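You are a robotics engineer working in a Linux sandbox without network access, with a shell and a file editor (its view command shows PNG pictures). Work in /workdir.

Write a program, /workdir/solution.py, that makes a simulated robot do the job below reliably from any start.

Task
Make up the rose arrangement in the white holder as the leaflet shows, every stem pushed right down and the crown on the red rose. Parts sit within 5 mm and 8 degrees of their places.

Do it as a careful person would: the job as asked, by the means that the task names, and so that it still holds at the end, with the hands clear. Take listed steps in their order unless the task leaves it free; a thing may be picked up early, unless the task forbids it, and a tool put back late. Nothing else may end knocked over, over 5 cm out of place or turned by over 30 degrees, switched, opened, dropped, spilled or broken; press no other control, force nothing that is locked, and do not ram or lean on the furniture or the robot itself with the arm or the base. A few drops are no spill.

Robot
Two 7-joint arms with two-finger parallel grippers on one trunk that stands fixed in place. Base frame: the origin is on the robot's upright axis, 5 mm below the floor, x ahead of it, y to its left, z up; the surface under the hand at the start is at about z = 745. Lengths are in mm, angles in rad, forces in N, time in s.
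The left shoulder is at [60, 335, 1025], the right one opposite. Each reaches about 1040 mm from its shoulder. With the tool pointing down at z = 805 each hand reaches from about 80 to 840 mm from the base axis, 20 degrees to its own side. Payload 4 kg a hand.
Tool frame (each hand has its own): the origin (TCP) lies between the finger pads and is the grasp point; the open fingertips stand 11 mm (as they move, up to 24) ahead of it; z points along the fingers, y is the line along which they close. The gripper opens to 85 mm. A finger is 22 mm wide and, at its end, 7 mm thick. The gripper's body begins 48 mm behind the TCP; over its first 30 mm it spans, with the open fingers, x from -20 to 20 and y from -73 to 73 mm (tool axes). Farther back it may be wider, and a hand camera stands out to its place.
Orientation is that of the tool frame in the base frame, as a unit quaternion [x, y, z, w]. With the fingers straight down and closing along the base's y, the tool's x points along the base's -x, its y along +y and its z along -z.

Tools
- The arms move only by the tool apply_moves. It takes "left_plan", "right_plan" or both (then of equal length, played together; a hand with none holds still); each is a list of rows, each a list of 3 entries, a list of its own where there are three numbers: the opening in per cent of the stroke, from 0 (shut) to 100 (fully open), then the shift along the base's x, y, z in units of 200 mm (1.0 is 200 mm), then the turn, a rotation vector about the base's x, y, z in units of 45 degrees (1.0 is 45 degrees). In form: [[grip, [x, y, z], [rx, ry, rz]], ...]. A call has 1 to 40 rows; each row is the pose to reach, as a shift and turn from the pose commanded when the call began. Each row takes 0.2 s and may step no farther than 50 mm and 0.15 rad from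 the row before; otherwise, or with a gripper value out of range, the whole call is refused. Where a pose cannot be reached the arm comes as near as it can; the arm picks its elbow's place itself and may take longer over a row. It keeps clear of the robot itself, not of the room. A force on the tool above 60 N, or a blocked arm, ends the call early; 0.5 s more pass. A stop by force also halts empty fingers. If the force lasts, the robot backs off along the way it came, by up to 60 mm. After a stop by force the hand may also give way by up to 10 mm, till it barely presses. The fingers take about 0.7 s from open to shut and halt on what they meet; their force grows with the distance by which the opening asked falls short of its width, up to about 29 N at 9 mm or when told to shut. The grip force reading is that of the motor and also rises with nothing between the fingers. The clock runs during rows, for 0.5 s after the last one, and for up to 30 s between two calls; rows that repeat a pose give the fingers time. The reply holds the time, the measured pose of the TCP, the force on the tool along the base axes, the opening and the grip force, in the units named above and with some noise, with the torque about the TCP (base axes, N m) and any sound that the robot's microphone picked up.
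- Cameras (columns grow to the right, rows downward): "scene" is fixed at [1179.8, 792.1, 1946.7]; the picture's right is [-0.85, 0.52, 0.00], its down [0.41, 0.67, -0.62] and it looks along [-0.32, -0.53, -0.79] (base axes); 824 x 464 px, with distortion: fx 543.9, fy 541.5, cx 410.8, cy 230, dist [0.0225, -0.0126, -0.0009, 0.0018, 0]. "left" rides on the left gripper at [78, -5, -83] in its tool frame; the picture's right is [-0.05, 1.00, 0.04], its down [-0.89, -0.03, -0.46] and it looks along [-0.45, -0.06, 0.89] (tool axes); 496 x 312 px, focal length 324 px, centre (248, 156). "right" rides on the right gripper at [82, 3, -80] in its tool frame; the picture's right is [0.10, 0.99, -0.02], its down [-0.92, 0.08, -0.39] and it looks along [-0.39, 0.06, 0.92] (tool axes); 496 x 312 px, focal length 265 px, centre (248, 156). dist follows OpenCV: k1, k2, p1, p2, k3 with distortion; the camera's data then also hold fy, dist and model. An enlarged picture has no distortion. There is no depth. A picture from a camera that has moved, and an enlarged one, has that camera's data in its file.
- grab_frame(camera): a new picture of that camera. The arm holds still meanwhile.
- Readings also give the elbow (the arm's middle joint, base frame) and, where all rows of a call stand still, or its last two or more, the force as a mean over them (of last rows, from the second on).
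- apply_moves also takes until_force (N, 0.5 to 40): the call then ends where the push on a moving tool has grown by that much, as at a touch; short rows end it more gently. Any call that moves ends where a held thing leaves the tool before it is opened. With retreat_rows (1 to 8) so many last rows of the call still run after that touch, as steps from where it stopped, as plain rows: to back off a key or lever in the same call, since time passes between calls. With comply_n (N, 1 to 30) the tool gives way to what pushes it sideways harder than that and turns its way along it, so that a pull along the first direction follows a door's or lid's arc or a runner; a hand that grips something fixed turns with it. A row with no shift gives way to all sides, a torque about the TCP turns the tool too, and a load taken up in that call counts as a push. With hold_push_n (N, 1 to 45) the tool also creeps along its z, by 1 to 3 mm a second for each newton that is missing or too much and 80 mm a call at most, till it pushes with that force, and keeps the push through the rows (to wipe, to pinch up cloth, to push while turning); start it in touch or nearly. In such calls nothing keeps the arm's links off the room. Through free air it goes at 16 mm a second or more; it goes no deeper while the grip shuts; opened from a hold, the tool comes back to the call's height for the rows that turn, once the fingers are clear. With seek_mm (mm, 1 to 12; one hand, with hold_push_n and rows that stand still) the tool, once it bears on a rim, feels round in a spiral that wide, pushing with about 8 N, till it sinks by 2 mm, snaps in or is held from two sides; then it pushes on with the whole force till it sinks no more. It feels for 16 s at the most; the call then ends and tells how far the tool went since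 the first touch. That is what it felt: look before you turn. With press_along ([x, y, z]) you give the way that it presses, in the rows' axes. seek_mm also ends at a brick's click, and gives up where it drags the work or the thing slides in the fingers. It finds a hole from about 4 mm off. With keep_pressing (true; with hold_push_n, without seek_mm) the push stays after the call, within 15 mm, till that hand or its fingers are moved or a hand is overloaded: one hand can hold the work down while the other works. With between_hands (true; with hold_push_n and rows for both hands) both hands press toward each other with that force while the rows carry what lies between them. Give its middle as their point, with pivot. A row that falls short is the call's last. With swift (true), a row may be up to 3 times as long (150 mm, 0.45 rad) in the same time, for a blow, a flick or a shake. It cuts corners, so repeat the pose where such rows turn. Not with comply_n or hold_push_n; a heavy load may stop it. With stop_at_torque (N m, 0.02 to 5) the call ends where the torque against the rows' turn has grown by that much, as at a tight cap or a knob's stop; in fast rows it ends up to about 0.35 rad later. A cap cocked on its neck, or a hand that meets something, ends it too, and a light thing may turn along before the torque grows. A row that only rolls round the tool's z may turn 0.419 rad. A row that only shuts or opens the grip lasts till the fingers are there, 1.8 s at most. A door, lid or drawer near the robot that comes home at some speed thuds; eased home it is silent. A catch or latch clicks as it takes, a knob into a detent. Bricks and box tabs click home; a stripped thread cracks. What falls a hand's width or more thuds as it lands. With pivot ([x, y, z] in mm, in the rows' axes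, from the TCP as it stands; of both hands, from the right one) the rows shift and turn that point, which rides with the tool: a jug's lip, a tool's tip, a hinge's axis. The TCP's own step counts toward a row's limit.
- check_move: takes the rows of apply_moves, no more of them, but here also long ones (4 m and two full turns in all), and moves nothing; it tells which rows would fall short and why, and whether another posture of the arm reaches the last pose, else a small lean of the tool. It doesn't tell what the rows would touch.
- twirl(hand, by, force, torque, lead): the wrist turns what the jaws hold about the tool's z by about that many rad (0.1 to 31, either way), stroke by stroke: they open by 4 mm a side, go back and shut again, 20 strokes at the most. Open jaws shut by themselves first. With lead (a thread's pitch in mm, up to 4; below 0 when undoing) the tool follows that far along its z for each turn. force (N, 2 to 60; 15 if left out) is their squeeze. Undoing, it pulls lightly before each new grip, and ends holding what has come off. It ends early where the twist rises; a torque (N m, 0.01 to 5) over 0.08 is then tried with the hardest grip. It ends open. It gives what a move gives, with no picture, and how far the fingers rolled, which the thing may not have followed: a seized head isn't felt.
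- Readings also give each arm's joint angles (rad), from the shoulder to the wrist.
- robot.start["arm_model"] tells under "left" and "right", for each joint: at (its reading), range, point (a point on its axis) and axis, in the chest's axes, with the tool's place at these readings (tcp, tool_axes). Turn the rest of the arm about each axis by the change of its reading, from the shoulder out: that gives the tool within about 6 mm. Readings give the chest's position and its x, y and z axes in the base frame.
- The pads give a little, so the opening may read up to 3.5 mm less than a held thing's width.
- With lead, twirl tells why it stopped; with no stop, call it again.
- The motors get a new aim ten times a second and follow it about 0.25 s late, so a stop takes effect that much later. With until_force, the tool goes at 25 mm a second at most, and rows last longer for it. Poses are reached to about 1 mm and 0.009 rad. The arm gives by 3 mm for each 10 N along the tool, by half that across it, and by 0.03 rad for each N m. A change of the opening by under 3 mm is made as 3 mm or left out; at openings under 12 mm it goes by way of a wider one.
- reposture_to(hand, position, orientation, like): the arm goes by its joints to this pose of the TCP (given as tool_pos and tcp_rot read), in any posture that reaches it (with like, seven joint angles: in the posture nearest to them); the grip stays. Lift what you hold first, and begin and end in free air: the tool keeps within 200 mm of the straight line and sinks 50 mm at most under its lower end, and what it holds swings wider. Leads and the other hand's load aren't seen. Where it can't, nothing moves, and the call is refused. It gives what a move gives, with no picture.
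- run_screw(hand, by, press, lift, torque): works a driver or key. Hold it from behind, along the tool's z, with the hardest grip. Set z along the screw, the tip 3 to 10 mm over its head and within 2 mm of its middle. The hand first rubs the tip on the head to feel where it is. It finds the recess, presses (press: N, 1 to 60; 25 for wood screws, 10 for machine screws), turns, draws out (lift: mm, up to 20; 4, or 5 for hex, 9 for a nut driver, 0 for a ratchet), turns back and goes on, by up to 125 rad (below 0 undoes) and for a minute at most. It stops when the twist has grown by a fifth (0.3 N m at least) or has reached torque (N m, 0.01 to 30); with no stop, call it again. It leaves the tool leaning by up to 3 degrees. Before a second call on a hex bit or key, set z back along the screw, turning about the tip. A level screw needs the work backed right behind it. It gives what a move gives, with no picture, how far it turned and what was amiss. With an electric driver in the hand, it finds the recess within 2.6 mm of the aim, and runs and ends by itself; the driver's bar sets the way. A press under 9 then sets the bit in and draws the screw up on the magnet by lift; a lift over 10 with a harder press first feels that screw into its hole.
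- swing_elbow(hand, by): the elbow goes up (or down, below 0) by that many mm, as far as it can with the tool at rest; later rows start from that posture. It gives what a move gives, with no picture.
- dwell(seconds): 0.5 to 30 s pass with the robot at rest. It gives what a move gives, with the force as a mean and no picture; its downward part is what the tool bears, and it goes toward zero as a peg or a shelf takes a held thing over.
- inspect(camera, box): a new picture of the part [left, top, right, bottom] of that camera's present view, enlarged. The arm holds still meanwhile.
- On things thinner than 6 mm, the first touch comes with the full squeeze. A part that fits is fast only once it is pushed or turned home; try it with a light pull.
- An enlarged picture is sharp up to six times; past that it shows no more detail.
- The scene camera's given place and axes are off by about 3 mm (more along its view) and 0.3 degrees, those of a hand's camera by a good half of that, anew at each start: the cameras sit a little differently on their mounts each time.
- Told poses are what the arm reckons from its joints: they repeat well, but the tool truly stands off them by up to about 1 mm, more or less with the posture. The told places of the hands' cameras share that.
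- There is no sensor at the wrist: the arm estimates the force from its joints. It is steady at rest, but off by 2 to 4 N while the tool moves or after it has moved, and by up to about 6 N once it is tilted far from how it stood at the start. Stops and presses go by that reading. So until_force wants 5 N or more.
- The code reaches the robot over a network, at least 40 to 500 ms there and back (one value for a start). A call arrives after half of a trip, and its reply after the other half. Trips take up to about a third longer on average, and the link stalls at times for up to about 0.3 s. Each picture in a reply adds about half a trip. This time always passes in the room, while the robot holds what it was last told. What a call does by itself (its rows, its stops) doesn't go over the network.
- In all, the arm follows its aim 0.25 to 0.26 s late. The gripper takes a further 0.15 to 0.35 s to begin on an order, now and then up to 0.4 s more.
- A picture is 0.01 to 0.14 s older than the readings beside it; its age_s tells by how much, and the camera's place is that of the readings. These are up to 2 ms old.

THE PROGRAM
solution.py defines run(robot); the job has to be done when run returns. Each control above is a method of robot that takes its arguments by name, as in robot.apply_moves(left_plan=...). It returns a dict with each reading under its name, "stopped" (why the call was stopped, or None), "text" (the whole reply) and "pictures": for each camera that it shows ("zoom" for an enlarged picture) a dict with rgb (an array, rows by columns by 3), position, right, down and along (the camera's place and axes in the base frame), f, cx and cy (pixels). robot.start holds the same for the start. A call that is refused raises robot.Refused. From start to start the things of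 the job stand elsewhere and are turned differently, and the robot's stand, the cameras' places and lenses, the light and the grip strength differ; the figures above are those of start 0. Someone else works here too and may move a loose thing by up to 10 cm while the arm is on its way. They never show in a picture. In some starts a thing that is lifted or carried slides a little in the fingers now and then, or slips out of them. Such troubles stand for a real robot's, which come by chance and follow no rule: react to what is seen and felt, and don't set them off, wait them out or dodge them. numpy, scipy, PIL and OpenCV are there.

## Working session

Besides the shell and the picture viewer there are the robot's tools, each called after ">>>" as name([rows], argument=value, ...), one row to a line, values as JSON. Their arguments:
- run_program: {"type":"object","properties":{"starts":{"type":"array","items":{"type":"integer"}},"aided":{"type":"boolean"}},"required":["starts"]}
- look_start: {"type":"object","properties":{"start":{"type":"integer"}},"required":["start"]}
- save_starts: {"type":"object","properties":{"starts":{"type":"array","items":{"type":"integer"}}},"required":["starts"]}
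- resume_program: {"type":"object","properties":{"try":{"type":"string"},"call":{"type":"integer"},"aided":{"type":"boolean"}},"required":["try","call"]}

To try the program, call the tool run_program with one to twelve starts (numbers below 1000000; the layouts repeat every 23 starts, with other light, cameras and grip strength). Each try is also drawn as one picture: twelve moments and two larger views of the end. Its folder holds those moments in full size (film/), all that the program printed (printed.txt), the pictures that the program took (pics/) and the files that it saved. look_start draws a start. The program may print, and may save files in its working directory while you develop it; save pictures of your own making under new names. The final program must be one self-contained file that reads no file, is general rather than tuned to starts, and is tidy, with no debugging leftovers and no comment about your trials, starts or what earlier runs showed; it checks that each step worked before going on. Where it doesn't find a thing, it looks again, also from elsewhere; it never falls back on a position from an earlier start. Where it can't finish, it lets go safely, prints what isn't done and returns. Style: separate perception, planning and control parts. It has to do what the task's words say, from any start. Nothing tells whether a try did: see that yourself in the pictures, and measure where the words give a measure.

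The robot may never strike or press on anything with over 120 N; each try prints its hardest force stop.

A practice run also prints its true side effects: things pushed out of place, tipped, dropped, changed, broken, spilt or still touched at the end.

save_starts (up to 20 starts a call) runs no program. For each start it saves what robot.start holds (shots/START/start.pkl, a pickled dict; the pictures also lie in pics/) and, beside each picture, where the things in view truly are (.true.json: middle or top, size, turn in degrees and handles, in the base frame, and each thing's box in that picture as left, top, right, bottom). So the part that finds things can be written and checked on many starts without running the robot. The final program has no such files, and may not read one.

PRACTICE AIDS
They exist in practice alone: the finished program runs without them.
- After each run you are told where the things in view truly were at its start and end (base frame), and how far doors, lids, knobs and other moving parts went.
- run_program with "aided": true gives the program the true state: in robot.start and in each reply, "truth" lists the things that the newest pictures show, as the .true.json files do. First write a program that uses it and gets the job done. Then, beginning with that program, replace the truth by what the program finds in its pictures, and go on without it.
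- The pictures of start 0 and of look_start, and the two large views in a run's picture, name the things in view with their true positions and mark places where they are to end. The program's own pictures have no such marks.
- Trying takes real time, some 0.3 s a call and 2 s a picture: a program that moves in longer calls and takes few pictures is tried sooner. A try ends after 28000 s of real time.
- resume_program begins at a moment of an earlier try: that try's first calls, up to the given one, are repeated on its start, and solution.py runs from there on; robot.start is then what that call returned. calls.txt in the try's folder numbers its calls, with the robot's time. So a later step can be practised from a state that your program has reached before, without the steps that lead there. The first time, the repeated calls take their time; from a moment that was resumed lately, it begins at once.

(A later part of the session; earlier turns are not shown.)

View /workdir/viz/scenes0.png

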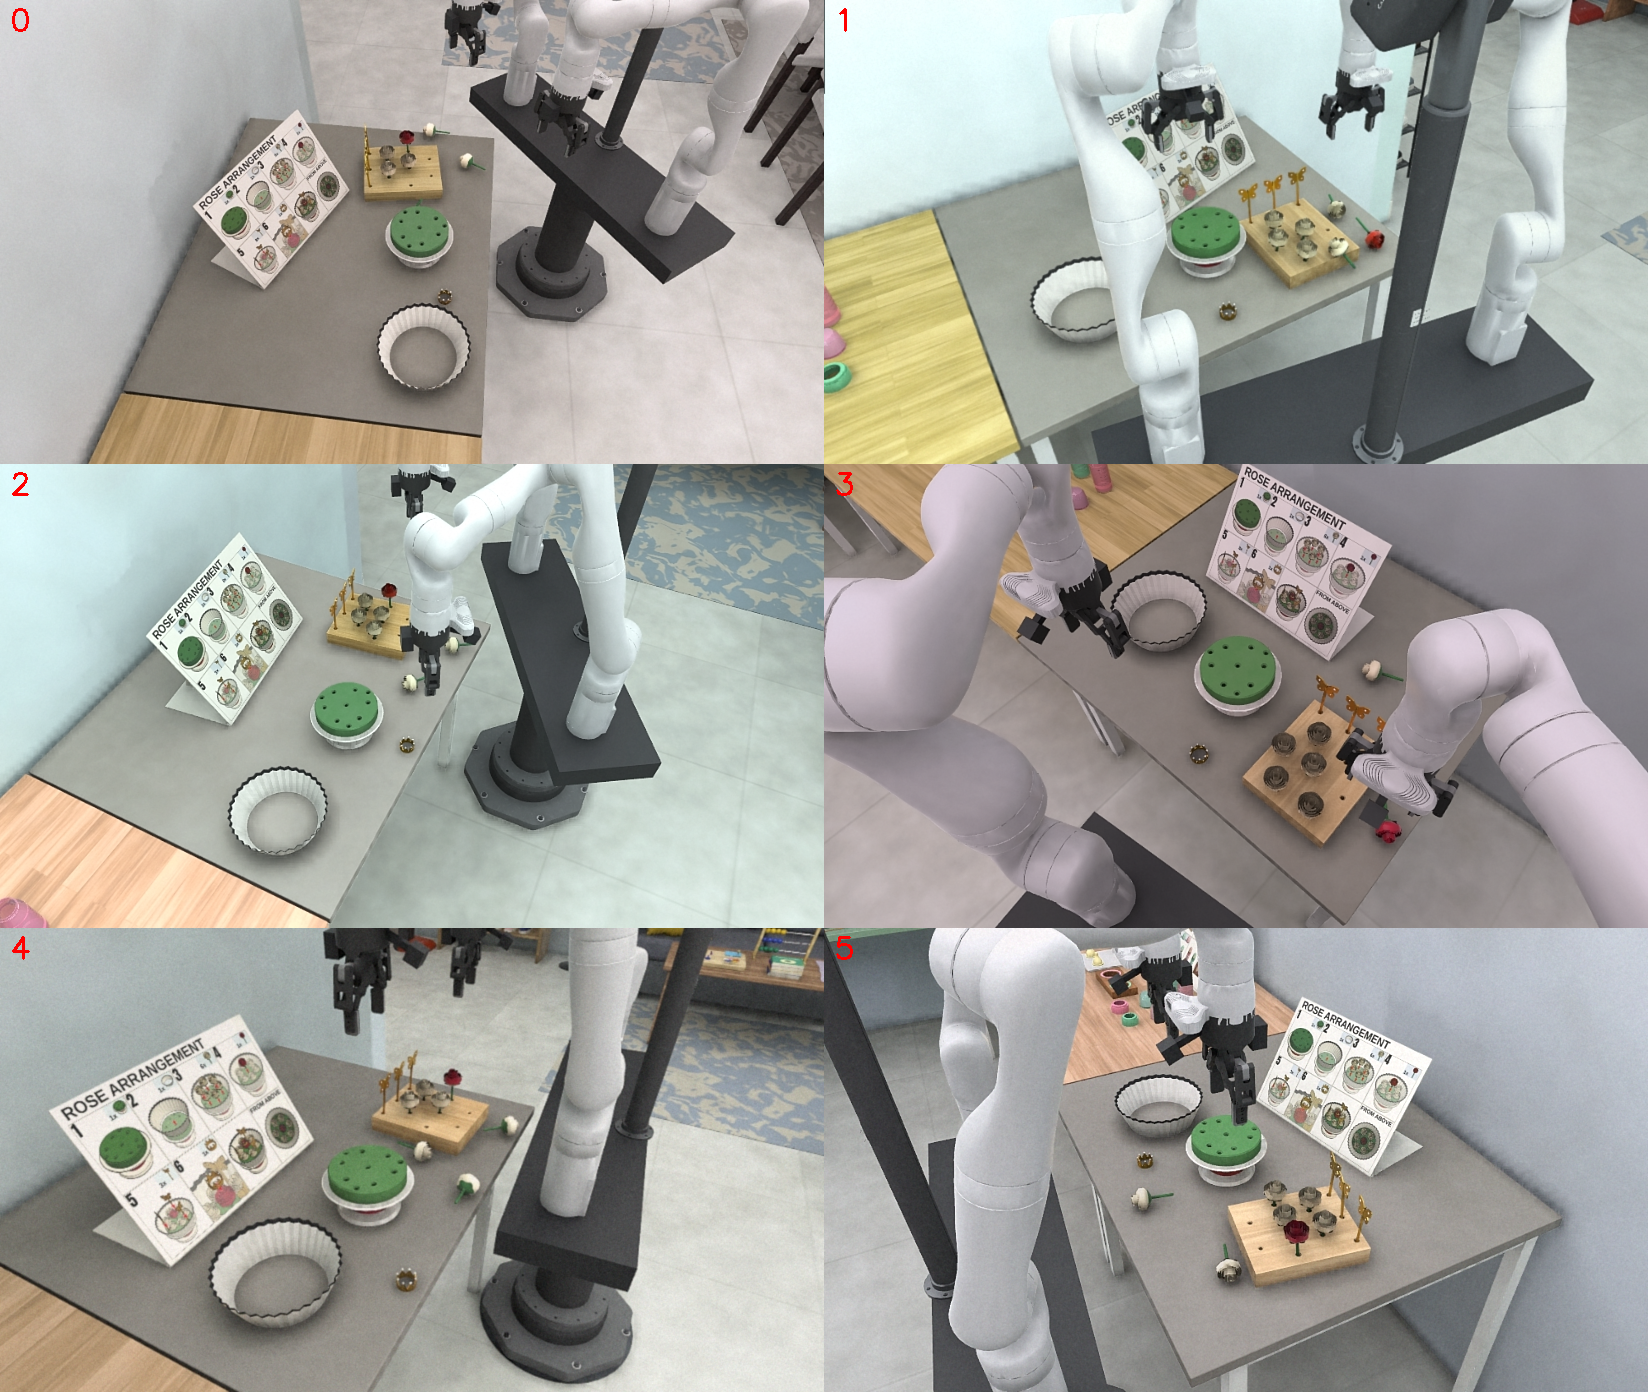

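View /workdir/viz/scenes6.png

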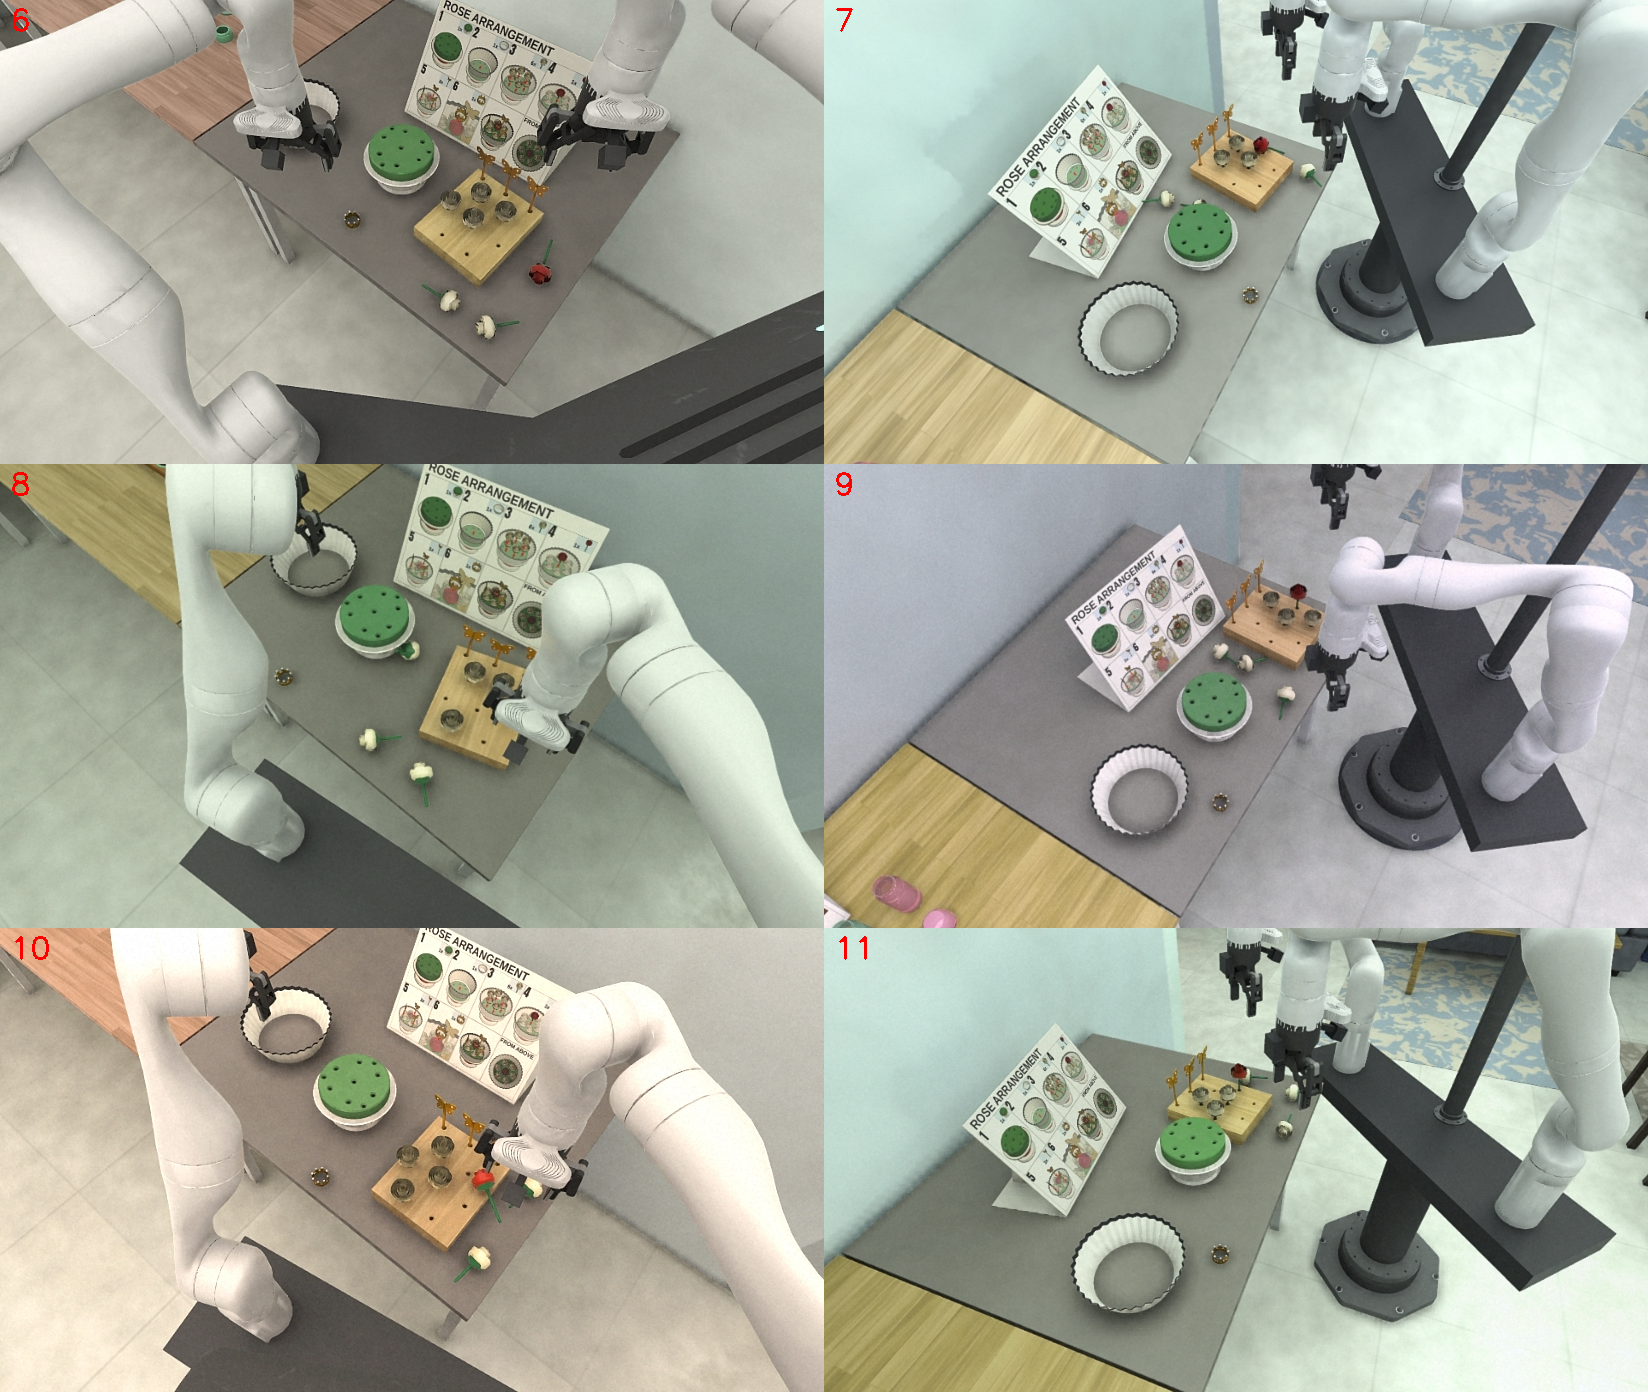

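View /workdir/viz/scenes12.png

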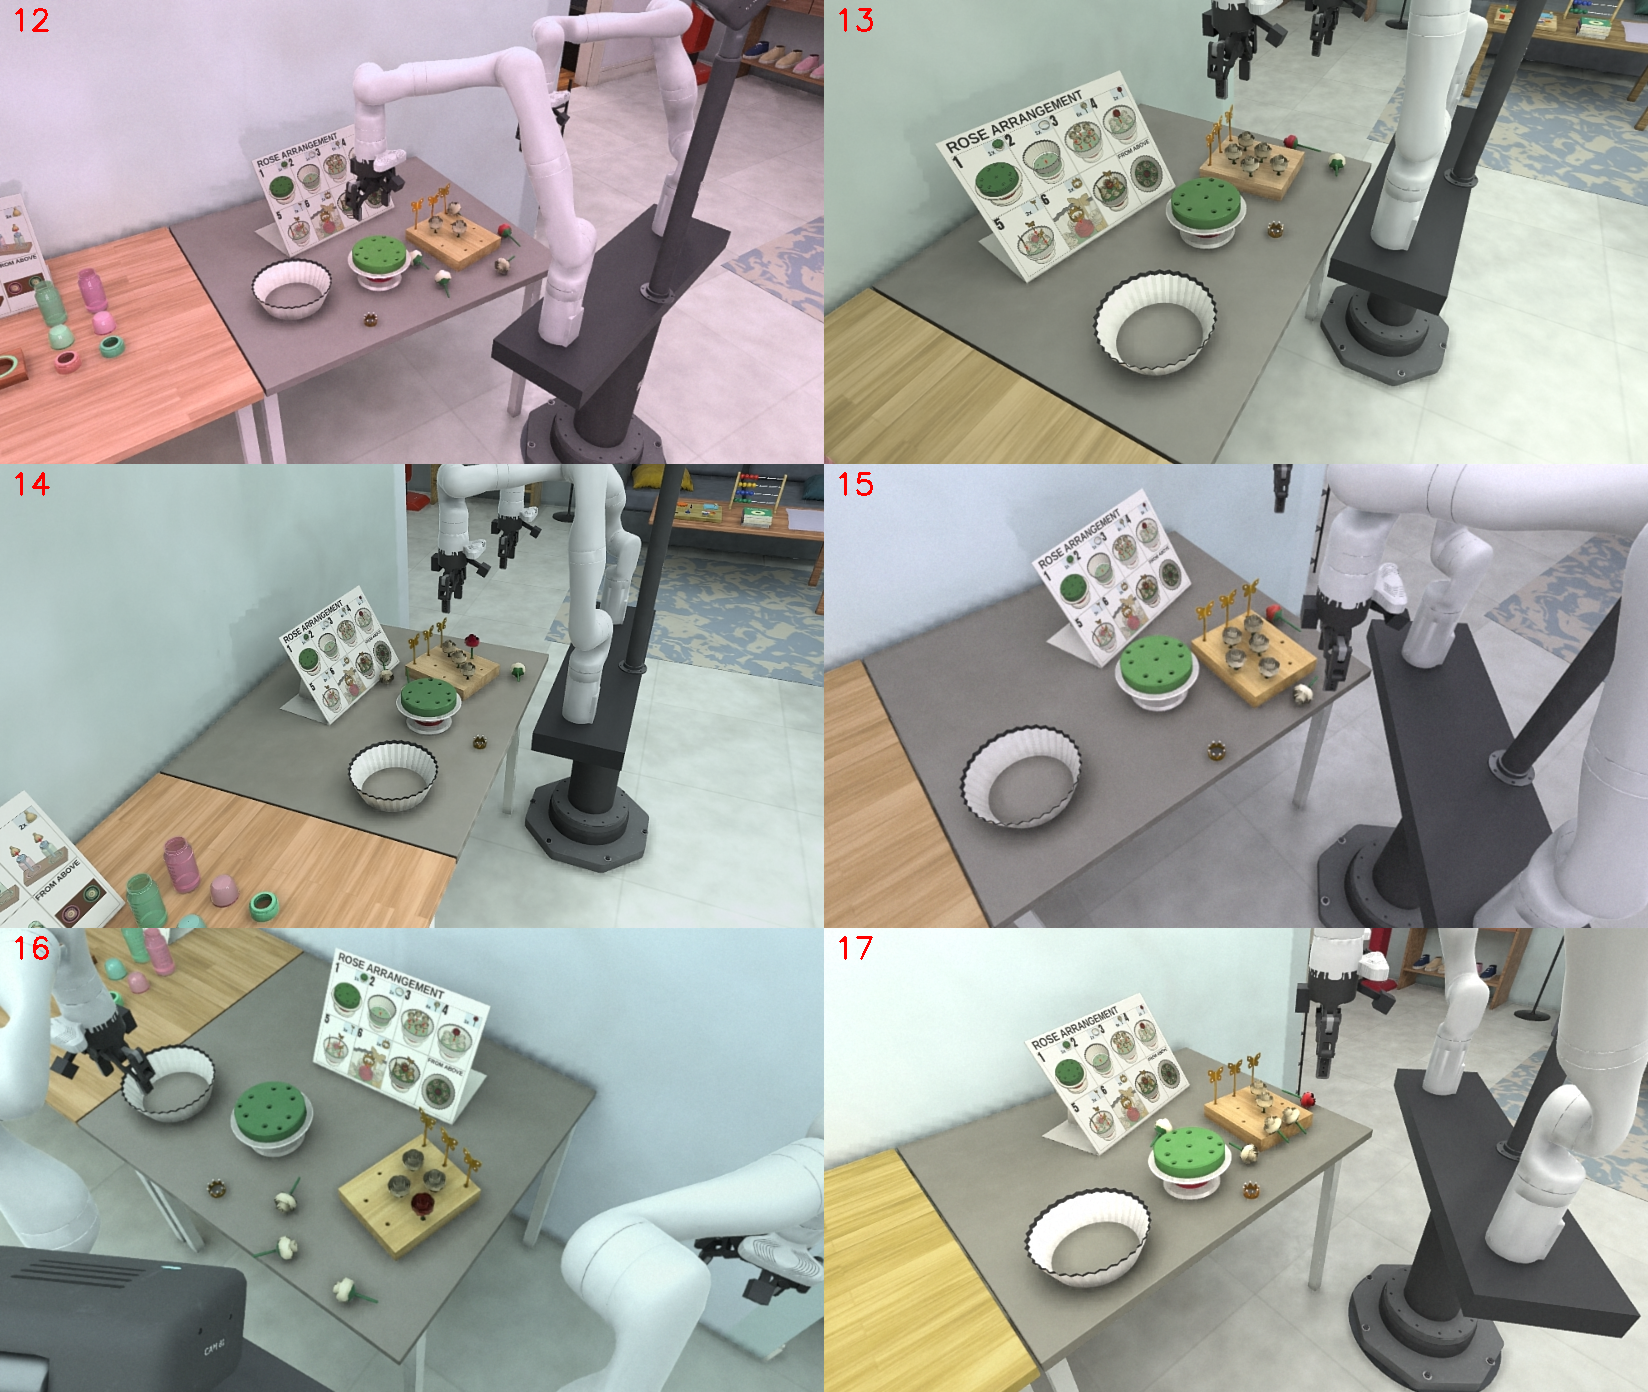

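View /workdir/viz/scenes18.png

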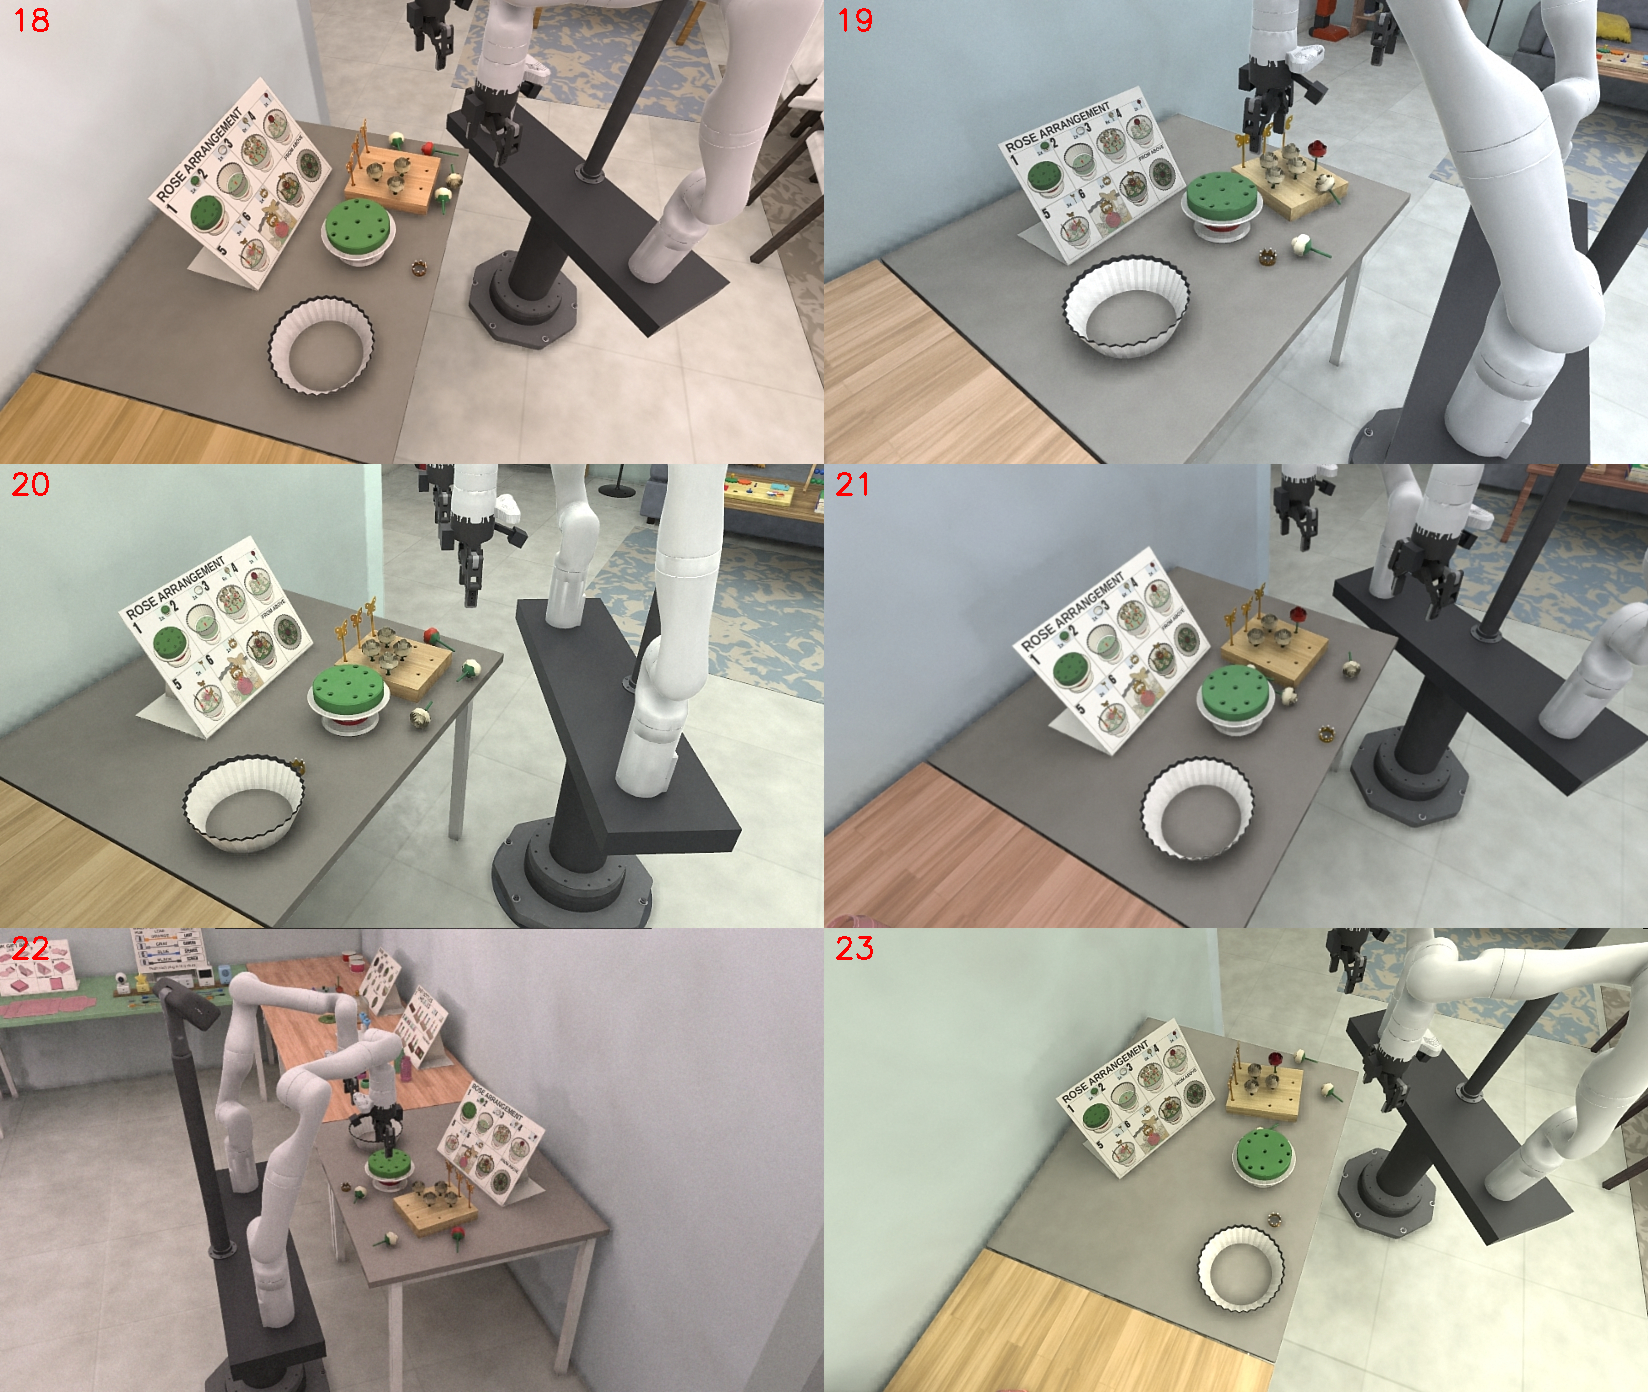

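```bash
cd /workdir; cat > tab.py <<'E'
import json,sys
def load(i):
    d={}
    for c in ('scene','right','left'):
        for t in json.load(open(f'shots/{i}/pics/000_{c}.true.json'))['things']:
            d[(t['name'],tuple(t.get('centre',t.get('top'))))]=t
    return list(d.values())
if __name__=='__main__':
  for i in range(26):
    T=load(i)
    def f(t): return '(%d,%d,%d y%d t%d)'%(*t['centre'],t['yaw'],t['tilt'])
    g=lambda n:[t for t in T if t['name']==n]
    print(i,'H',f(g('flower holder')[0]),'F',f(g('pleated frill')[0]),'C',[f(t) for t in g('little crown')],'B',f(g('stem block')[0]), 'n',len(g('cream stem rose')),len(g('red stem rose')),len(g('butterfly pick')))
    print('    ',' '.join(t['name'][0]+f(t) for t in T if 'rose' in t['name'] and t['tilt']>20))
    print('    ',{t['name'][:7]:[int(x) for x in t['size']] for t in T}.values())
E
python3 tab.py
```

```text
0 H (701,57,795 y-56 t0) F (858,329,778 y-150 t0) C ['(727,223,756 y-138 t0)'] B (599,-206,764 y-118 t0) n 6 1 3
     c(396,-123,767 y24 t90) c(409,-306,767 y-133 t90) c(658,-44,783 y163 t137)
     dict_values([[180, 180, 99], [218, 218, 66], [44, 44, 89], [44, 44, 114], [49, 5, 134], [36, 36, 21], [189, 227, 38]])
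1 H (530,117,791 y-50 t0) F (460,409,775 y-118 t0) C ['(343,134,751 y-75 t0)'] B (494,-99,760 y-81 t0) n 6 1 3
     c(384,-165,783 y128 t41) c(588,-248,763 y-101 t90) r(458,-272,763 y-91 t90)
     dict_values([[184, 184, 102], [223, 223, 68], [46, 46, 91], [46, 46, 116], [50, 6, 138], [37, 37, 21], [194, 233, 39]])
2 H (653,287,794 y123 t0) F (812,531,778 y-151 t0) C ['(514,356,755 y-62 t0)'] B (556,-69,764 y-114 t0) n 6 1 3
     c(464,158,767 y112 t90) c(329,38,767 y88 t90)
     dict_values([[176, 176, 97], [213, 213, 65], [44, 44, 87], [44, 44, 111], [48, 5, 132], [36, 36, 20], [186, 223, 37]])
3 H (553,387,788 y3 t0) F (611,650,770 y99 t0) C ['(374,365,747 y-136 t0)'] B (478,142,756 y-97 t0) n 6 1 3
     c(761,135,759 y-168 t90) r(474,-10,759 y-58 t90)
     dict_values([[187, 187, 103], [227, 227, 69], [46, 46, 93], [46, 46, 118], [51, 6, 140], [38, 38, 22], [197, 237, 39]])
4 H (418,486,786 y127 t0) F (466,734,769 y101 t0) C ['(274,645,747 y-133 t0)'] B (406,153,755 y-97 t0) n 6 1 3
     c(250,394,759 y-5 t90) c(238,137,759 y-50 t90) c(396,295,759 y-100 t90)
     dict_values([[177, 177, 98], [215, 215, 65], [44, 44, 88], [44, 44, 112], [49, 5, 133], [36, 36, 21], [187, 224, 37]])
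5 H (526,107,794 y-93 t0) F (446,352,778 y8 t0) C ['(364,193,756 y33 t0)'] B (573,-147,764 y-96 t0) n 6 1 3
     c(343,54,767 y-98 t90) c(423,-167,767 y-14 t90)
     dict_values([[176, 176, 97], [213, 213, 65], [43, 43, 87], [43, 43, 111], [48, 5, 131], [36, 36, 20], [185, 222, 37]])
6 H (688,222,795 y-63 t0) F (818,505,779 y-34 t0) C ['(536,316,756 y76 t0)'] B (552,29,765 y-126 t0) n 6 1 3
     c(369,100,768 y-26 t90) c(319,-18,768 y-163 t90) r(477,-115,768 y-108 t90)
     dict_values([[179, 179, 99], [216, 216, 66], [44, 44, 88], [44, 44, 113], [49, 5, 133], [36, 36, 21], [188, 226, 38]])
7 H (684,145,789 y-18 t0) F (862,364,771 y-144 t0) C ['(577,300,748 y-33 t0)'] B (548,-109,757 y-133 t0) n 6 1 3
     c(701,10,753 y-105 t72) c(348,-49,760 y25 t90) c(798,-24,759 y91 t90) r(456,-161,778 y-92 t54)
     dict_values([[187, 187, 103], [226, 226, 69], [46, 46, 92], [46, 46, 118], [51, 6, 140], [38, 38, 22], [197, 236, 39]])
8 H (558,434,794 y11 t0) F (650,689,777 y5 t0) C ['(340,552,753 y-135 t0)'] B (516,124,762 y-81 t0) n 6 1 3
     c(327,267,765 y-142 t90) c(290,137,765 y131 t90) c(540,339,782 y114 t138)
     dict_values([[189, 189, 104], [229, 229, 70], [47, 47, 93], [47, 47, 119], [52, 6, 141], [38, 38, 22], [199, 239, 40]])
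9 H (712,61,787 y-115 t0) F (906,256,770 y-153 t0) C ['(727,292,746 y-101 t0)'] B (502,-214,755 y-131 t0) n 6 1 3
     c(530,44,752 y-28 t72) c(588,-97,755 y99 t79) c(654,-125,752 y44 t72)
     dict_values([[185, 185, 102], [224, 224, 68], [46, 46, 92], [46, 46, 117], [51, 6, 139], [37, 37, 21], [195, 234, 39]])
10 H (548,424,790 y18 t0) F (653,684,773 y-33 t0) C ['(349,397,749 y-162 t0)'] B (464,160,758 y-101 t0) n 6 1 3
     c(324,29,762 y72 t90) c(519,-6,762 y71 t90) r(460,55,800 y-45 t90)
     dict_values([[187, 187, 103], [226, 226, 69], [46, 46, 93], [46, 46, 118], [51, 6, 140], [38, 38, 22], [197, 236, 39]])
11 H (676,-108,800 y-42 t0) F (903,125,783 y55 t0) C ['(726,159,760 y-22 t0)'] B (530,-277,769 y-143 t0) n 6 1 3
     c(400,-132,772 y134 t90) c(296,-232,772 y56 t90) c(383,-363,772 y60 t90)
     dict_values([[181, 181, 100], [219, 219, 67], [45, 45, 90], [45, 45, 114], [50, 5, 135], [37, 37, 21], [191, 229, 38]])
12 H (552,478,788 y92 t0) F (652,712,772 y-149 t0) C ['(435,631,749 y-27 t0)'] B (510,197,758 y-95 t0) n 6 1 3
     c(384,388,755 y-129 t72) c(315,190,761 y-178 t90) c(502,361,760 y-101 t90) c(570,96,780 y94 t41) r(385,69,761 y66 t90)
     dict_values([[179, 179, 99], [216, 216, 66], [44, 44, 88], [44, 44, 113], [49, 5, 133], [36, 36, 21], [188, 226, 38]])
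13 H (456,513,793 y79 t0) F (384,818,776 y-169 t0) C ['(308,445,753 y41 t0)'] B (467,237,762 y-87 t0) n 6 1 3
     c(259,137,765 y18 t90) r(382,81,765 y89 t90)
     dict_values([[185, 185, 102], [224, 224, 68], [46, 46, 92], [46, 46, 117], [51, 6, 138], [37, 37, 21], [195, 234, 39]])
14 H (455,521,793 y77 t0) F (433,817,776 y63 t0) C ['(285,572,753 y-52 t0)'] B (478,257,761 y-108 t0) n 6 1 3
     c(274,208,765 y17 t90) c(569,404,780 y65 t136) c(670,356,770 y-151 t102)
     dict_values([[185, 185, 102], [224, 224, 68], [46, 46, 92], [46, 46, 117], [51, 6, 138], [37, 37, 21], [195, 234, 39]])
15 H (693,-167,795 y134 t0) F (911,117,778 y163 t0) C ['(549,5,754 y-108 t0)'] B (479,-278,763 y-137 t0) n 6 1 3
     c(352,-175,767 y148 t90) r(400,-413,767 y44 t90)
     dict_values([[186, 186, 103], [225, 225, 69], [46, 46, 92], [46, 46, 118], [51, 6, 139], [38, 38, 22], [196, 235, 39]])Traceback (most recent call last):
  File "/workdir/tab.py", line 13, in <module>
    print(i,'H',f(g('flower holder')[0]),'F',f(g('pleated frill')[0]),'C',[f(t) for t in g('little crown')],'B',f(g('stem block')[0]), 'n',len(g('cream stem rose')),len(g('red stem rose')),len(g('butterfly pick')))
                                                                                                                  ~~~~~~~~~~~~~~~^^^
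IndexError: list index out of range
```

```bash
cd /workdir; sed -i "s/'F',f(g('pleated frill')\[0\])/'F',[f(t) for t in g('pleated frill')]/; s/'B',f(g('stem block')\[0\])/'B',[f(t) for t in g('stem block')]/; s/range(26)/range(16,26)/" tab.py; python3 tab.py; cat shots/16/pics/000_scene.true.json
```

```text
16 H (585,476,801 y-94 t0) F ['(564,765,784 y-120 t0)'] C ['(394,498,761 y-35 t0)'] B [] n 6 1 3
     c(330,291,773 y45 t90) c(329,99,773 y-171 t90) c(456,343,773 y-82 t90)
     dict_values([[184, 184, 102], [223, 223, 68], [46, 46, 91], [46, 46, 116], [50, 6, 138], [37, 37, 21]])
17 H (724,221,783 y-136 t0) F ['(862,460,766 y-173 t0)'] C ['(580,244,742 y15 t0)'] B ['(601,-74,751 y-131 t0)'] n 6 1 3
     c(536,36,774 y24 t41) c(491,-15,774 y78 t41) c(619,108,754 y-125 t90) c(852,55,748 y159 t72) r(491,-196,754 y57 t90)
     dict_values([[189, 189, 104], [229, 229, 70], [47, 47, 93], [47, 47, 119], [52, 6, 141], [38, 38, 22], [199, 238, 40]])
18 H (675,-97,795 y156 t0) F ['(877,139,777 y112 t0)'] C ['(578,48,753 y48 t0)'] B ['(485,-259,762 y-134 t0)'] n 6 1 3
     c(408,-107,766 y-31 t90) c(325,-181,766 y153 t90) c(403,-384,766 y-17 t90) r(305,-289,766 y45 t90)
     dict_values([[190, 190, 105], [230, 230, 70], [47, 47, 94], [47, 47, 120], [52, 6, 142], [38, 38, 22], [200, 240, 40]])
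19 H (656,94,790 y-108 t0) F ['(647,434,773 y-65 t0)'] C ['(508,149,749 y53 t0)'] B ['(596,-141,758 y-113 t0)'] n 6 1 3
     c(432,90,762 y86 t90) c(474,-121,781 y-9 t41)
     dict_values([[187, 187, 103], [227, 227, 69], [46, 46, 93], [46, 46, 118], [51, 6, 140], [38, 38, 22], [197, 237, 39]])
20 H (650,92,782 y47 t0) F ['(833,394,765 y126 t0)'] C ['(756,264,742 y-41 t0)'] B ['(544,-106,750 y-120 t0)'] n 6 1 3
     c(481,102,754 y153 t90) c(365,-55,754 y-38 t90) r(418,-204,754 y35 t90)
     dict_values([[184, 184, 102], [223, 223, 68], [46, 46, 91], [46, 46, 116], [50, 6, 138], [37, 37, 21], [194, 233, 39]])
21 H (740,-82,792 y-149 t0) F ['(935,134,775 y38 t0)'] C ['(581,83,751 y1 t0)'] B ['(537,-237,760 y-152 t0)'] n 6 1 3
     c(615,-78,763 y-145 t90) c(387,-80,763 y147 t90) c(635,-162,763 y39 t90)
     dict_values([[188, 188, 104], [227, 227, 69], [46, 46, 93], [46, 46, 119], [51, 6, 140], [38, 38, 22], [198, 237, 40]])
22 H (553,169,797 y160 t0) F ['(590,455,781 y128 t0)'] C ['(394,182,758 y148 t0)'] B ['(642,-49,767 y-82 t0)'] n 6 1 3
     c(416,99,769 y145 t90) c(430,-157,770 y102 t90) r(649,-229,769 y-24 t90)
     dict_values([[177, 177, 98], [214, 214, 65], [44, 44, 87], [44, 44, 112], [48, 5, 132], [36, 36, 20], [186, 223, 37]])
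23 H (701,57,795 y-56 t0) F ['(858,329,778 y-150 t0)'] C ['(727,223,756 y-138 t0)'] B ['(599,-206,764 y-118 t0)'] n 6 1 3
     c(396,-123,767 y24 t90) c(417,-298,767 y-133 t90) c(649,-54,767 y107 t90)
     dict_values([[180, 180, 99], [218, 218, 66], [44, 44, 89], [44, 44, 114], [49, 5, 134], [36, 36, 21], [189, 227, 38]])
24 H (530,117,791 y-50 t0) F ['(460,409,775 y-118 t0)'] C ['(343,134,751 y-75 t0)'] B ['(494,-99,760 y-81 t0)'] n 6 1 3
     c(384,-159,783 y120 t41) c(588,-248,763 y-101 t90) r(458,-272,763 y-91 t90)
     dict_values([[184, 184, 102], [223, 223, 68], [46, 46, 91], [46, 46, 116], [50, 6, 138], [37, 37, 21], [194, 233, 39]])
25 H (653,287,794 y123 t0) F ['(812,531,778 y-151 t0)'] C ['(514,356,755 y-62 t0)'] B ['(556,-69,764 y-114 t0)'] n 6 1 3
     c(464,158,767 y112 t90) c(329,38,767 y88 t90)
     dict_values([[176, 176, 97], [213, 213, 65], [44, 44, 87], [44, 44, 111], [48, 5, 132], [36, 36, 20], [186, 223, 37]])
{"time_s": 0.0, "things": [{"name": "flower holder", "centre": [585.0, 476.0, 801.0], "size": [184.0, 184.0, 102.0], "yaw": -94.0, "tilt": 0, "foot_top_z": [750.0, 852.0], "box": [231, 154, 313, 229]}, {"name": "pleated frill", "centre": [564.0, 765.0, 784.0], "size": [223.0, 223.0, 68.0], "yaw": -120.0, "tilt": 0, "foot_top_z": [750.0, 818.0], "box": [120, 115, 216, 194]}, {"name": "cream stem rose", "centre": [330.0, 291.0, 773.0], "size": [46.0, 46.0, 91.0], "yaw": 45.0, "tilt": 90, "foot_top_z": [750.0, 795.0], "box": [252, 308, 298, 331]}, {"name": "cream stem rose", "centre": [329.0, 99.0, 773.0], "size": [46.0, 46.0, 91.0], "yaw": -171.0, "tilt": 90, "foot_top_z": [750.0, 795.0], "box": [333, 349, 378, 375]}, {"name": "cream stem rose", "centre": [456.0, 343.0, 773.0], "size": [46.0, 46.0, 91.0], "yaw": -82.0, "tilt": 90, "foot_top_z":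 [750.0, 795.0], "box": [274, 249, 300, 286]}, {"name": "cream stem rose", "centre": [558.0, 130.0, 801.0], "size": [46.0, 46.0, 91.0], "yaw": -151.0, "tilt": 2, "foot_top_z": [755.0, 848.0], "box": [387, 247, 411, 269]}, {"name": "cream stem rose", "centre": [630.0, 138.0, 801.0], "size": [46.0, 46.0, 91.0], "yaw": -66.0, "tilt": 3, "foot_top_z": [755.0, 848.0], "box": [402, 221, 425, 244]}, {"name": "cream stem rose", "centre": [605.0, 73.0, 801.0], "size": [46.0, 46.0, 91.0], "yaw": -10.0, "tilt": 2, "foot_top_z": [755.0, 848.0], "box": [423, 241, 446, 264]}, {"name": "red stem rose", "centre": [529.0, 61.0, 814.0], "size": [46.0, 46.0, 116.0], "yaw": -92.0, "tilt": 3, "foot_top_z": [755.0, 873.0], "box": [411, 264, 435, 293]}, {"name": "butterfly pick", "centre": [703.0, 146.0, 824.0], "size": [50.0, 6.0, 138.0], "yaw": -112.0, "tilt": 3, "foot_top_z": [756.0, 893.0], "box": [419, 179, 436, 219]}, {"name": "butterfly pick", "centre": [678.0, 81.0, 824.0], "size": [50.0, 6.0, 138.0], "yaw": -112.0, "tilt": 3, "foot_top_z": [756.0, 893.0], "box": [441, 199, 458, 239]}, {"name": "butterfly pick", "centre": [652.0, 16.0, 824.0], "size": [50.0, 6.0, 138.0], "yaw": -112.0, "tilt": 3, "foot_top_z": [756.0, 893.0], "box": [463, 219, 481, 259]}, {"name": "little crown", "centre": [394.0, 498.0, 761.0], "size": [37.0, 37.0, 21.0], "yaw": -35.0, "tilt": 0, "foot_top_z": [750.0, 771.0], "box": [207, 251, 226, 270]}]}
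```

>>> look_start(start=4)

```text
time: 0.0
left_tool_pos: [404.3, 495.4, 1134.1]
left_tcp_rot: [0.0, 1.0, 0.0, 0.0]
left_ft_force: [0.0, 0.0, 0.0]
left_ft_torque: [0.0, 0.0, 0.0]
left_width: 85.3
left_grip_force: 0.1
left_joint angles: [-0.03, 0.164, 0.524, 1.412, -0.082, 1.587, -2.597]
left_elbow: [132.1, 338.0, 1439.0]
right_tool_pos: [369.6, 71.5, 1053.7]
right_tcp_rot: [0.0, 1.0, 0.0, 0.0]
right_ft_force: [0.0, 0.0, 0.0]
right_ft_torque: [0.0, 0.0, 0.0]
right_width: 85.3
right_grip_force: 0.1
right_joint angles: [0.935, 0.478, 0.042, 1.203, -0.021, 1.461, 2.246]
right_elbow: [180.0, -177.2, 1397.9]
chest position: [0.1, 0.0, 1024.8]
chest axes: [[1.0, 0.0, 0.0], [0.0, 1.0, 0.0], [0.0, 0.0, 1.0]]
pictures: runs/003_start4/pics/000_scene.png, runs/003_start4/pics/000_right.png, runs/003_start4/pics/000_left.png
```

```bash
cd /workdir; cat > solution.py <<'E'
import pickle
def run(robot):
    print(robot.start.keys())
    print(robot.start.get('truth'))
    for box in ([40,80,330,345],[90,150,210,260],[180,110,290,200],[140,220,250,320],[215,165,315,260],[310,205,425,305],[200,280,350,410],[385,335,425,370],[365,110,495,230],[400,180,530,285]):
        r=robot.inspect(camera='scene',box=box)
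        print(r['text']); print({k:{a:(b if a!='rgb' else b.shape) for a,b in v.items()} for k,v in r['pictures'].items()})
    print(r.get('truth'))
E
```

```text
(no output)
```

>>> run_program(starts=[4], aided=true)

```text
start 4: the program ran to its end; ended at 2 s after 10 calls; force stops 0; side effects: none; picture: runs/004_start4/film.png
truly, at the start (base frame, mm): flower holder middle [418.0, 486.0, 786.0], turned 127.0 degrees; pleated frill middle [466.0, 734.0, 769.0], turned 101.0 degrees; cream stem rose middle [250.0, 394.0, 759.0], turned -5.0 degrees; cream stem rose middle [238.0, 137.0, 759.0], turned -50.0 degrees; cream stem rose middle [396.0, 295.0, 759.0], turned -100.0 degrees; cream stem rose middle [384.0, 154.0, 786.0], turned -148.0 degrees; cream stem rose middle [451.0, 183.0, 786.0], turned -42.0 degrees; cream stem rose middle [439.0, 114.0, 786.0], turned 32.0 degrees; red stem rose middle [378.0, 84.0, 798.0], turned -89.0 degrees; butterfly pick middle [506.0, 209.0, 808.0], turned -97.0 degrees; butterfly pick middle [498.0, 142.0, 808.0], turned -97.0 degrees; butterfly pick middle [491.0, 75.0, 808.0], turned -97.0 degrees; little crown middle [274.0, 645.0, 747.0], turned -133.0 degrees; stem block middle [406.0, 153.0, 755.0], turned -97.0 degrees
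truly, at the end (base frame, mm): flower holder middle [418.0, 486.0, 786.0], turned 127.0 degrees; pleated frill middle [466.0, 734.0, 769.0], turned 101.0 degrees; cream stem rose middle [250.0, 394.0, 759.0], turned -5.0 degrees; cream stem rose middle [238.0, 137.0, 759.0], turned -50.0 degrees; cream stem rose middle [396.0, 295.0, 759.0], turned -100.0 degrees; cream stem rose middle [384.0, 154.0, 786.0], turned -148.0 degrees; cream stem rose middle [451.0, 183.0, 786.0], turned -42.0 degrees; cream stem rose middle [439.0, 114.0, 786.0], turned 32.0 degrees; red stem rose middle [378.0, 84.0, 798.0], turned -89.0 degrees; butterfly pick middle [506.0, 209.0, 808.0], turned -97.0 degrees; butterfly pick middle [498.0, 142.0, 808.0], turned -97.0 degrees; butterfly pick middle [491.0, 75.0, 808.0], turned -97.0 degrees; little crown middle [274.0, 645.0, 747.0], turned -133.0 degrees; stem block middle [406.0, 153.0, 755.0], turned -97.0 degrees
wn': array([-0.2309,  0.5713, -0.7876]), 'along': array([ 0.2951, -0.7302, -0.6162]), 'f': 2039.4, 'cx': 296.8, 'cy': 520.6, 'age_s': 0.047, 'rgb': (460, 824, 3)}}
4.38 times; it has an f, cx and cy of its own
{'zoom': {'position': array([  51.3, 1201.1, 1450.3]), 'right': array([-0.9271, -0.3747,  0.    ]), 'down': array([-0.2309,  0.5713, -0.7876]), 'along': array([ 0.2951, -0.7302, -0.6162]), 'f': 2330.9, 'cx': 126.9, 'cy': 288.5, 'age_s': 0.046, 'rgb': (460, 824, 3)}}
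[{'name': 'flower holder', 'centre': [418.0, 486.0, 786.0], 'size': [177.0, 177.0, 98.0], 'yaw': 127.0, 'tilt': 0, 'foot_top_z': [737.0, 835.0]}, {'name': 'pleated frill', 'centre': [466.0, 734.0, 769.0], 'size': [215.0, 215.0, 65.0], 'yaw': 101.0, 'tilt': 0, 'foot_top_z': [737.0, 802.0]}, {'name': 'cream stem rose', 'centre': [250.0, 394.0, 759.0], 'size': [44.0, 44.0, 88.0], 'yaw': -5.0, 'tilt': 90, 'foot_top_z': [737.0, 781.0]}, {'name': 'cream stem rose', 'centre': [238.0, 137.0, 759.0], 'size': [44.0, 44.0, 88.0], 'yaw': -50.0, 'tilt': 90, 'foot_top_z': [737.0, 781.0]}, {'name': 'cream stem rose', 'centre': [396.0, 295.0, 759.0], 'size': [44.0, 44.0, 88.0], 'yaw': -100.0, 'tilt': 90, 'foot_top_z': [737.0, 781.0]}, {'name': 'cream stem rose', 'centre': [384.0, 154.0, 786.0], 'size': [44.0, 44.0, 88.0], 'yaw': -148.0, 'tilt': 2, 'foot_top_z': [741.0, 831.0]}, {'name': 'cream stem rose', 'centre': [451.0, 183.0, 786.0], 'size': [44.0, 44.0, 88.0], 'yaw': -42.0, 'tilt': 2, 'foot_top_z': [741.0, 831.0]}, {'name': 'cream stem rose', 'centre': [439.0, 114.0, 786.0], 'size': [44.0, 44.0, 88.0], 'yaw': 32.0, 'tilt': 4, 'foot_top_z': [740.0, 832.0]}, {'name': 'red stem rose', 'centre': [378.0, 84.0, 798.0], 'size': [44.0, 44.0, 112.0], 'yaw': -89.0, 'tilt': 2, 'foot_top_z': [741.0, 855.0]}, {'name': 'butterfly pick', 'centre': [506.0, 209.0, 808.0], 'size': [49.0, 5.0, 133.0], 'yaw': -97.0, 'tilt': 3, 'foot_top_z': [742.0, 875.0]}, {'name': 'butterfly pick', 'centre': [498.0, 142.0, 808.0], 'size': [49.0, 5.0, 133.0], 'yaw': -97.0, 'tilt': 3, 'foot_top_z': [742.0, 875.0]}, {'name': 'butterfly pick', 'centre': [491.0, 75.0, 808.0], 'size': [49.0, 5.0, 133.0], 'yaw': -97.0, 'tilt': 3, 'foot_top_z': [742.0, 875.0]}, {'name': 'little crown', 'centre': [274.0, 645.0, 747.0], 'size':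 [36.0, 36.0, 21.0], 'yaw': -133.0, 'tilt': 0, 'foot_top_z': [737.0, 757.0]}, {'name': 'stem block', 'centre': [406.0, 153.0, 755.0], 'size': [187.0, 224.0, 37.0], 'yaw': -97.0, 'tilt': 0, 'foot_top_z': [737.0, 774.0]}]
```

View /workdir/runs/003_start4/pics/000_scene.png

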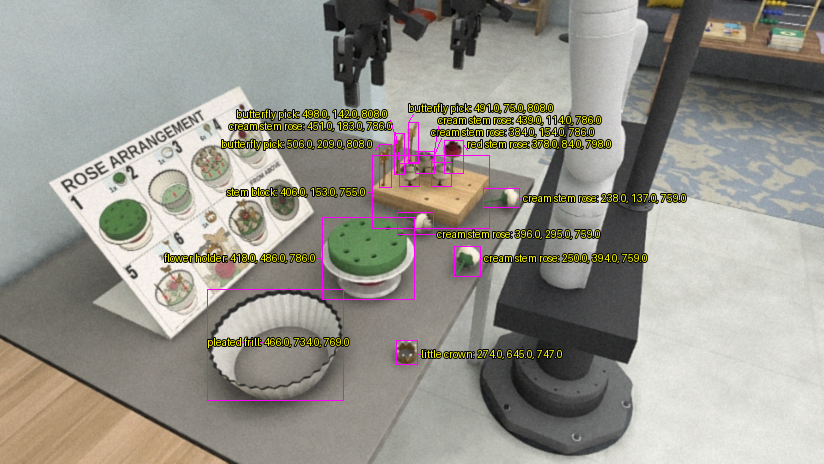

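```bash
cd /workdir; ls runs/004_start4 runs/004_start4/*/; cat runs/004_start4/calls.txt
```

```text
runs/004_start4:
calls.txt
film
film.png
pics
printed.txt
solution.py

runs/004_start4/film/:
00_0s.png
01_0s.png
02_0s.png
03_0s.png
04_0s.png
05_0s.png
06_2s.png
07_2s.png
08_2s.png
09_2s.png
10_2s.png
11_2s.png

runs/004_start4/pics/:
000_left.json
000_left.png
000_right.json
000_right.png
000_scene.json
000_scene.png
001_zoom.json
001_zoom.png
002_zoom.json
002_zoom.png
003_zoom.json
003_zoom.png
004_zoom.json
004_zoom.png
005_zoom.json
005_zoom.png
006_zoom.json
006_zoom.png
007_zoom.json
007_zoom.png
008_zoom.json
008_zoom.png
009_zoom.json
009_zoom.png
010_zoom.json
010_zoom.png
1 0.1 s inspect
2 0.4 s inspect
3 0.6 s inspect
4 0.8 s inspect
5 1.0 s inspect
6 1.1 s inspect
7 1.4 s inspect
8 1.6 s inspect
9 1.7 s inspect
10 1.9 s inspect
```

```bash
cd /workdir; cat > mont.py <<'E'
import sys,cv2,numpy as np
def mont(files,out,cols=2,scale=1.0,label=True):
    ims=[cv2.imread(f) if isinstance(f,str) else f for f in files]
    ims=[cv2.resize(i,None,fx=scale,fy=scale,interpolation=cv2.INTER_AREA if scale<1 else cv2.INTER_CUBIC) for i in ims]
    h=max(i.shape[0] for i in ims); w=max(i.shape[1] for i in ims)
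    rows=(len(ims)+cols-1)//cols
    M=np.zeros((rows*h,cols*w,3),np.uint8)
    for k,i in enumerate(ims):
        if label and isinstance(files[k],str): cv2.putText(i,files[k].split('/')[-1][:-4],(4,14),0,0.45,(0,0,255),1)
        M[k//cols*h:k//cols*h+i.shape[0],k%cols*w:k%cols*w+i.shape[1]]=i
    cv2.imwrite(out,M)
if __name__=='__main__':
    mont(sys.argv[4:],sys.argv[1],int(sys.argv[2]),float(sys.argv[3]))
E
python3 mont.py viz/a.png 3 1 runs/004_start4/pics/00[1-6]_zoom.png; python3 mont.py viz/b.png 2 1 runs/004_start4/pics/00[7-9]_zoom.png runs/004_start4/pics/010_zoom.png
```

```text
(no output)
```

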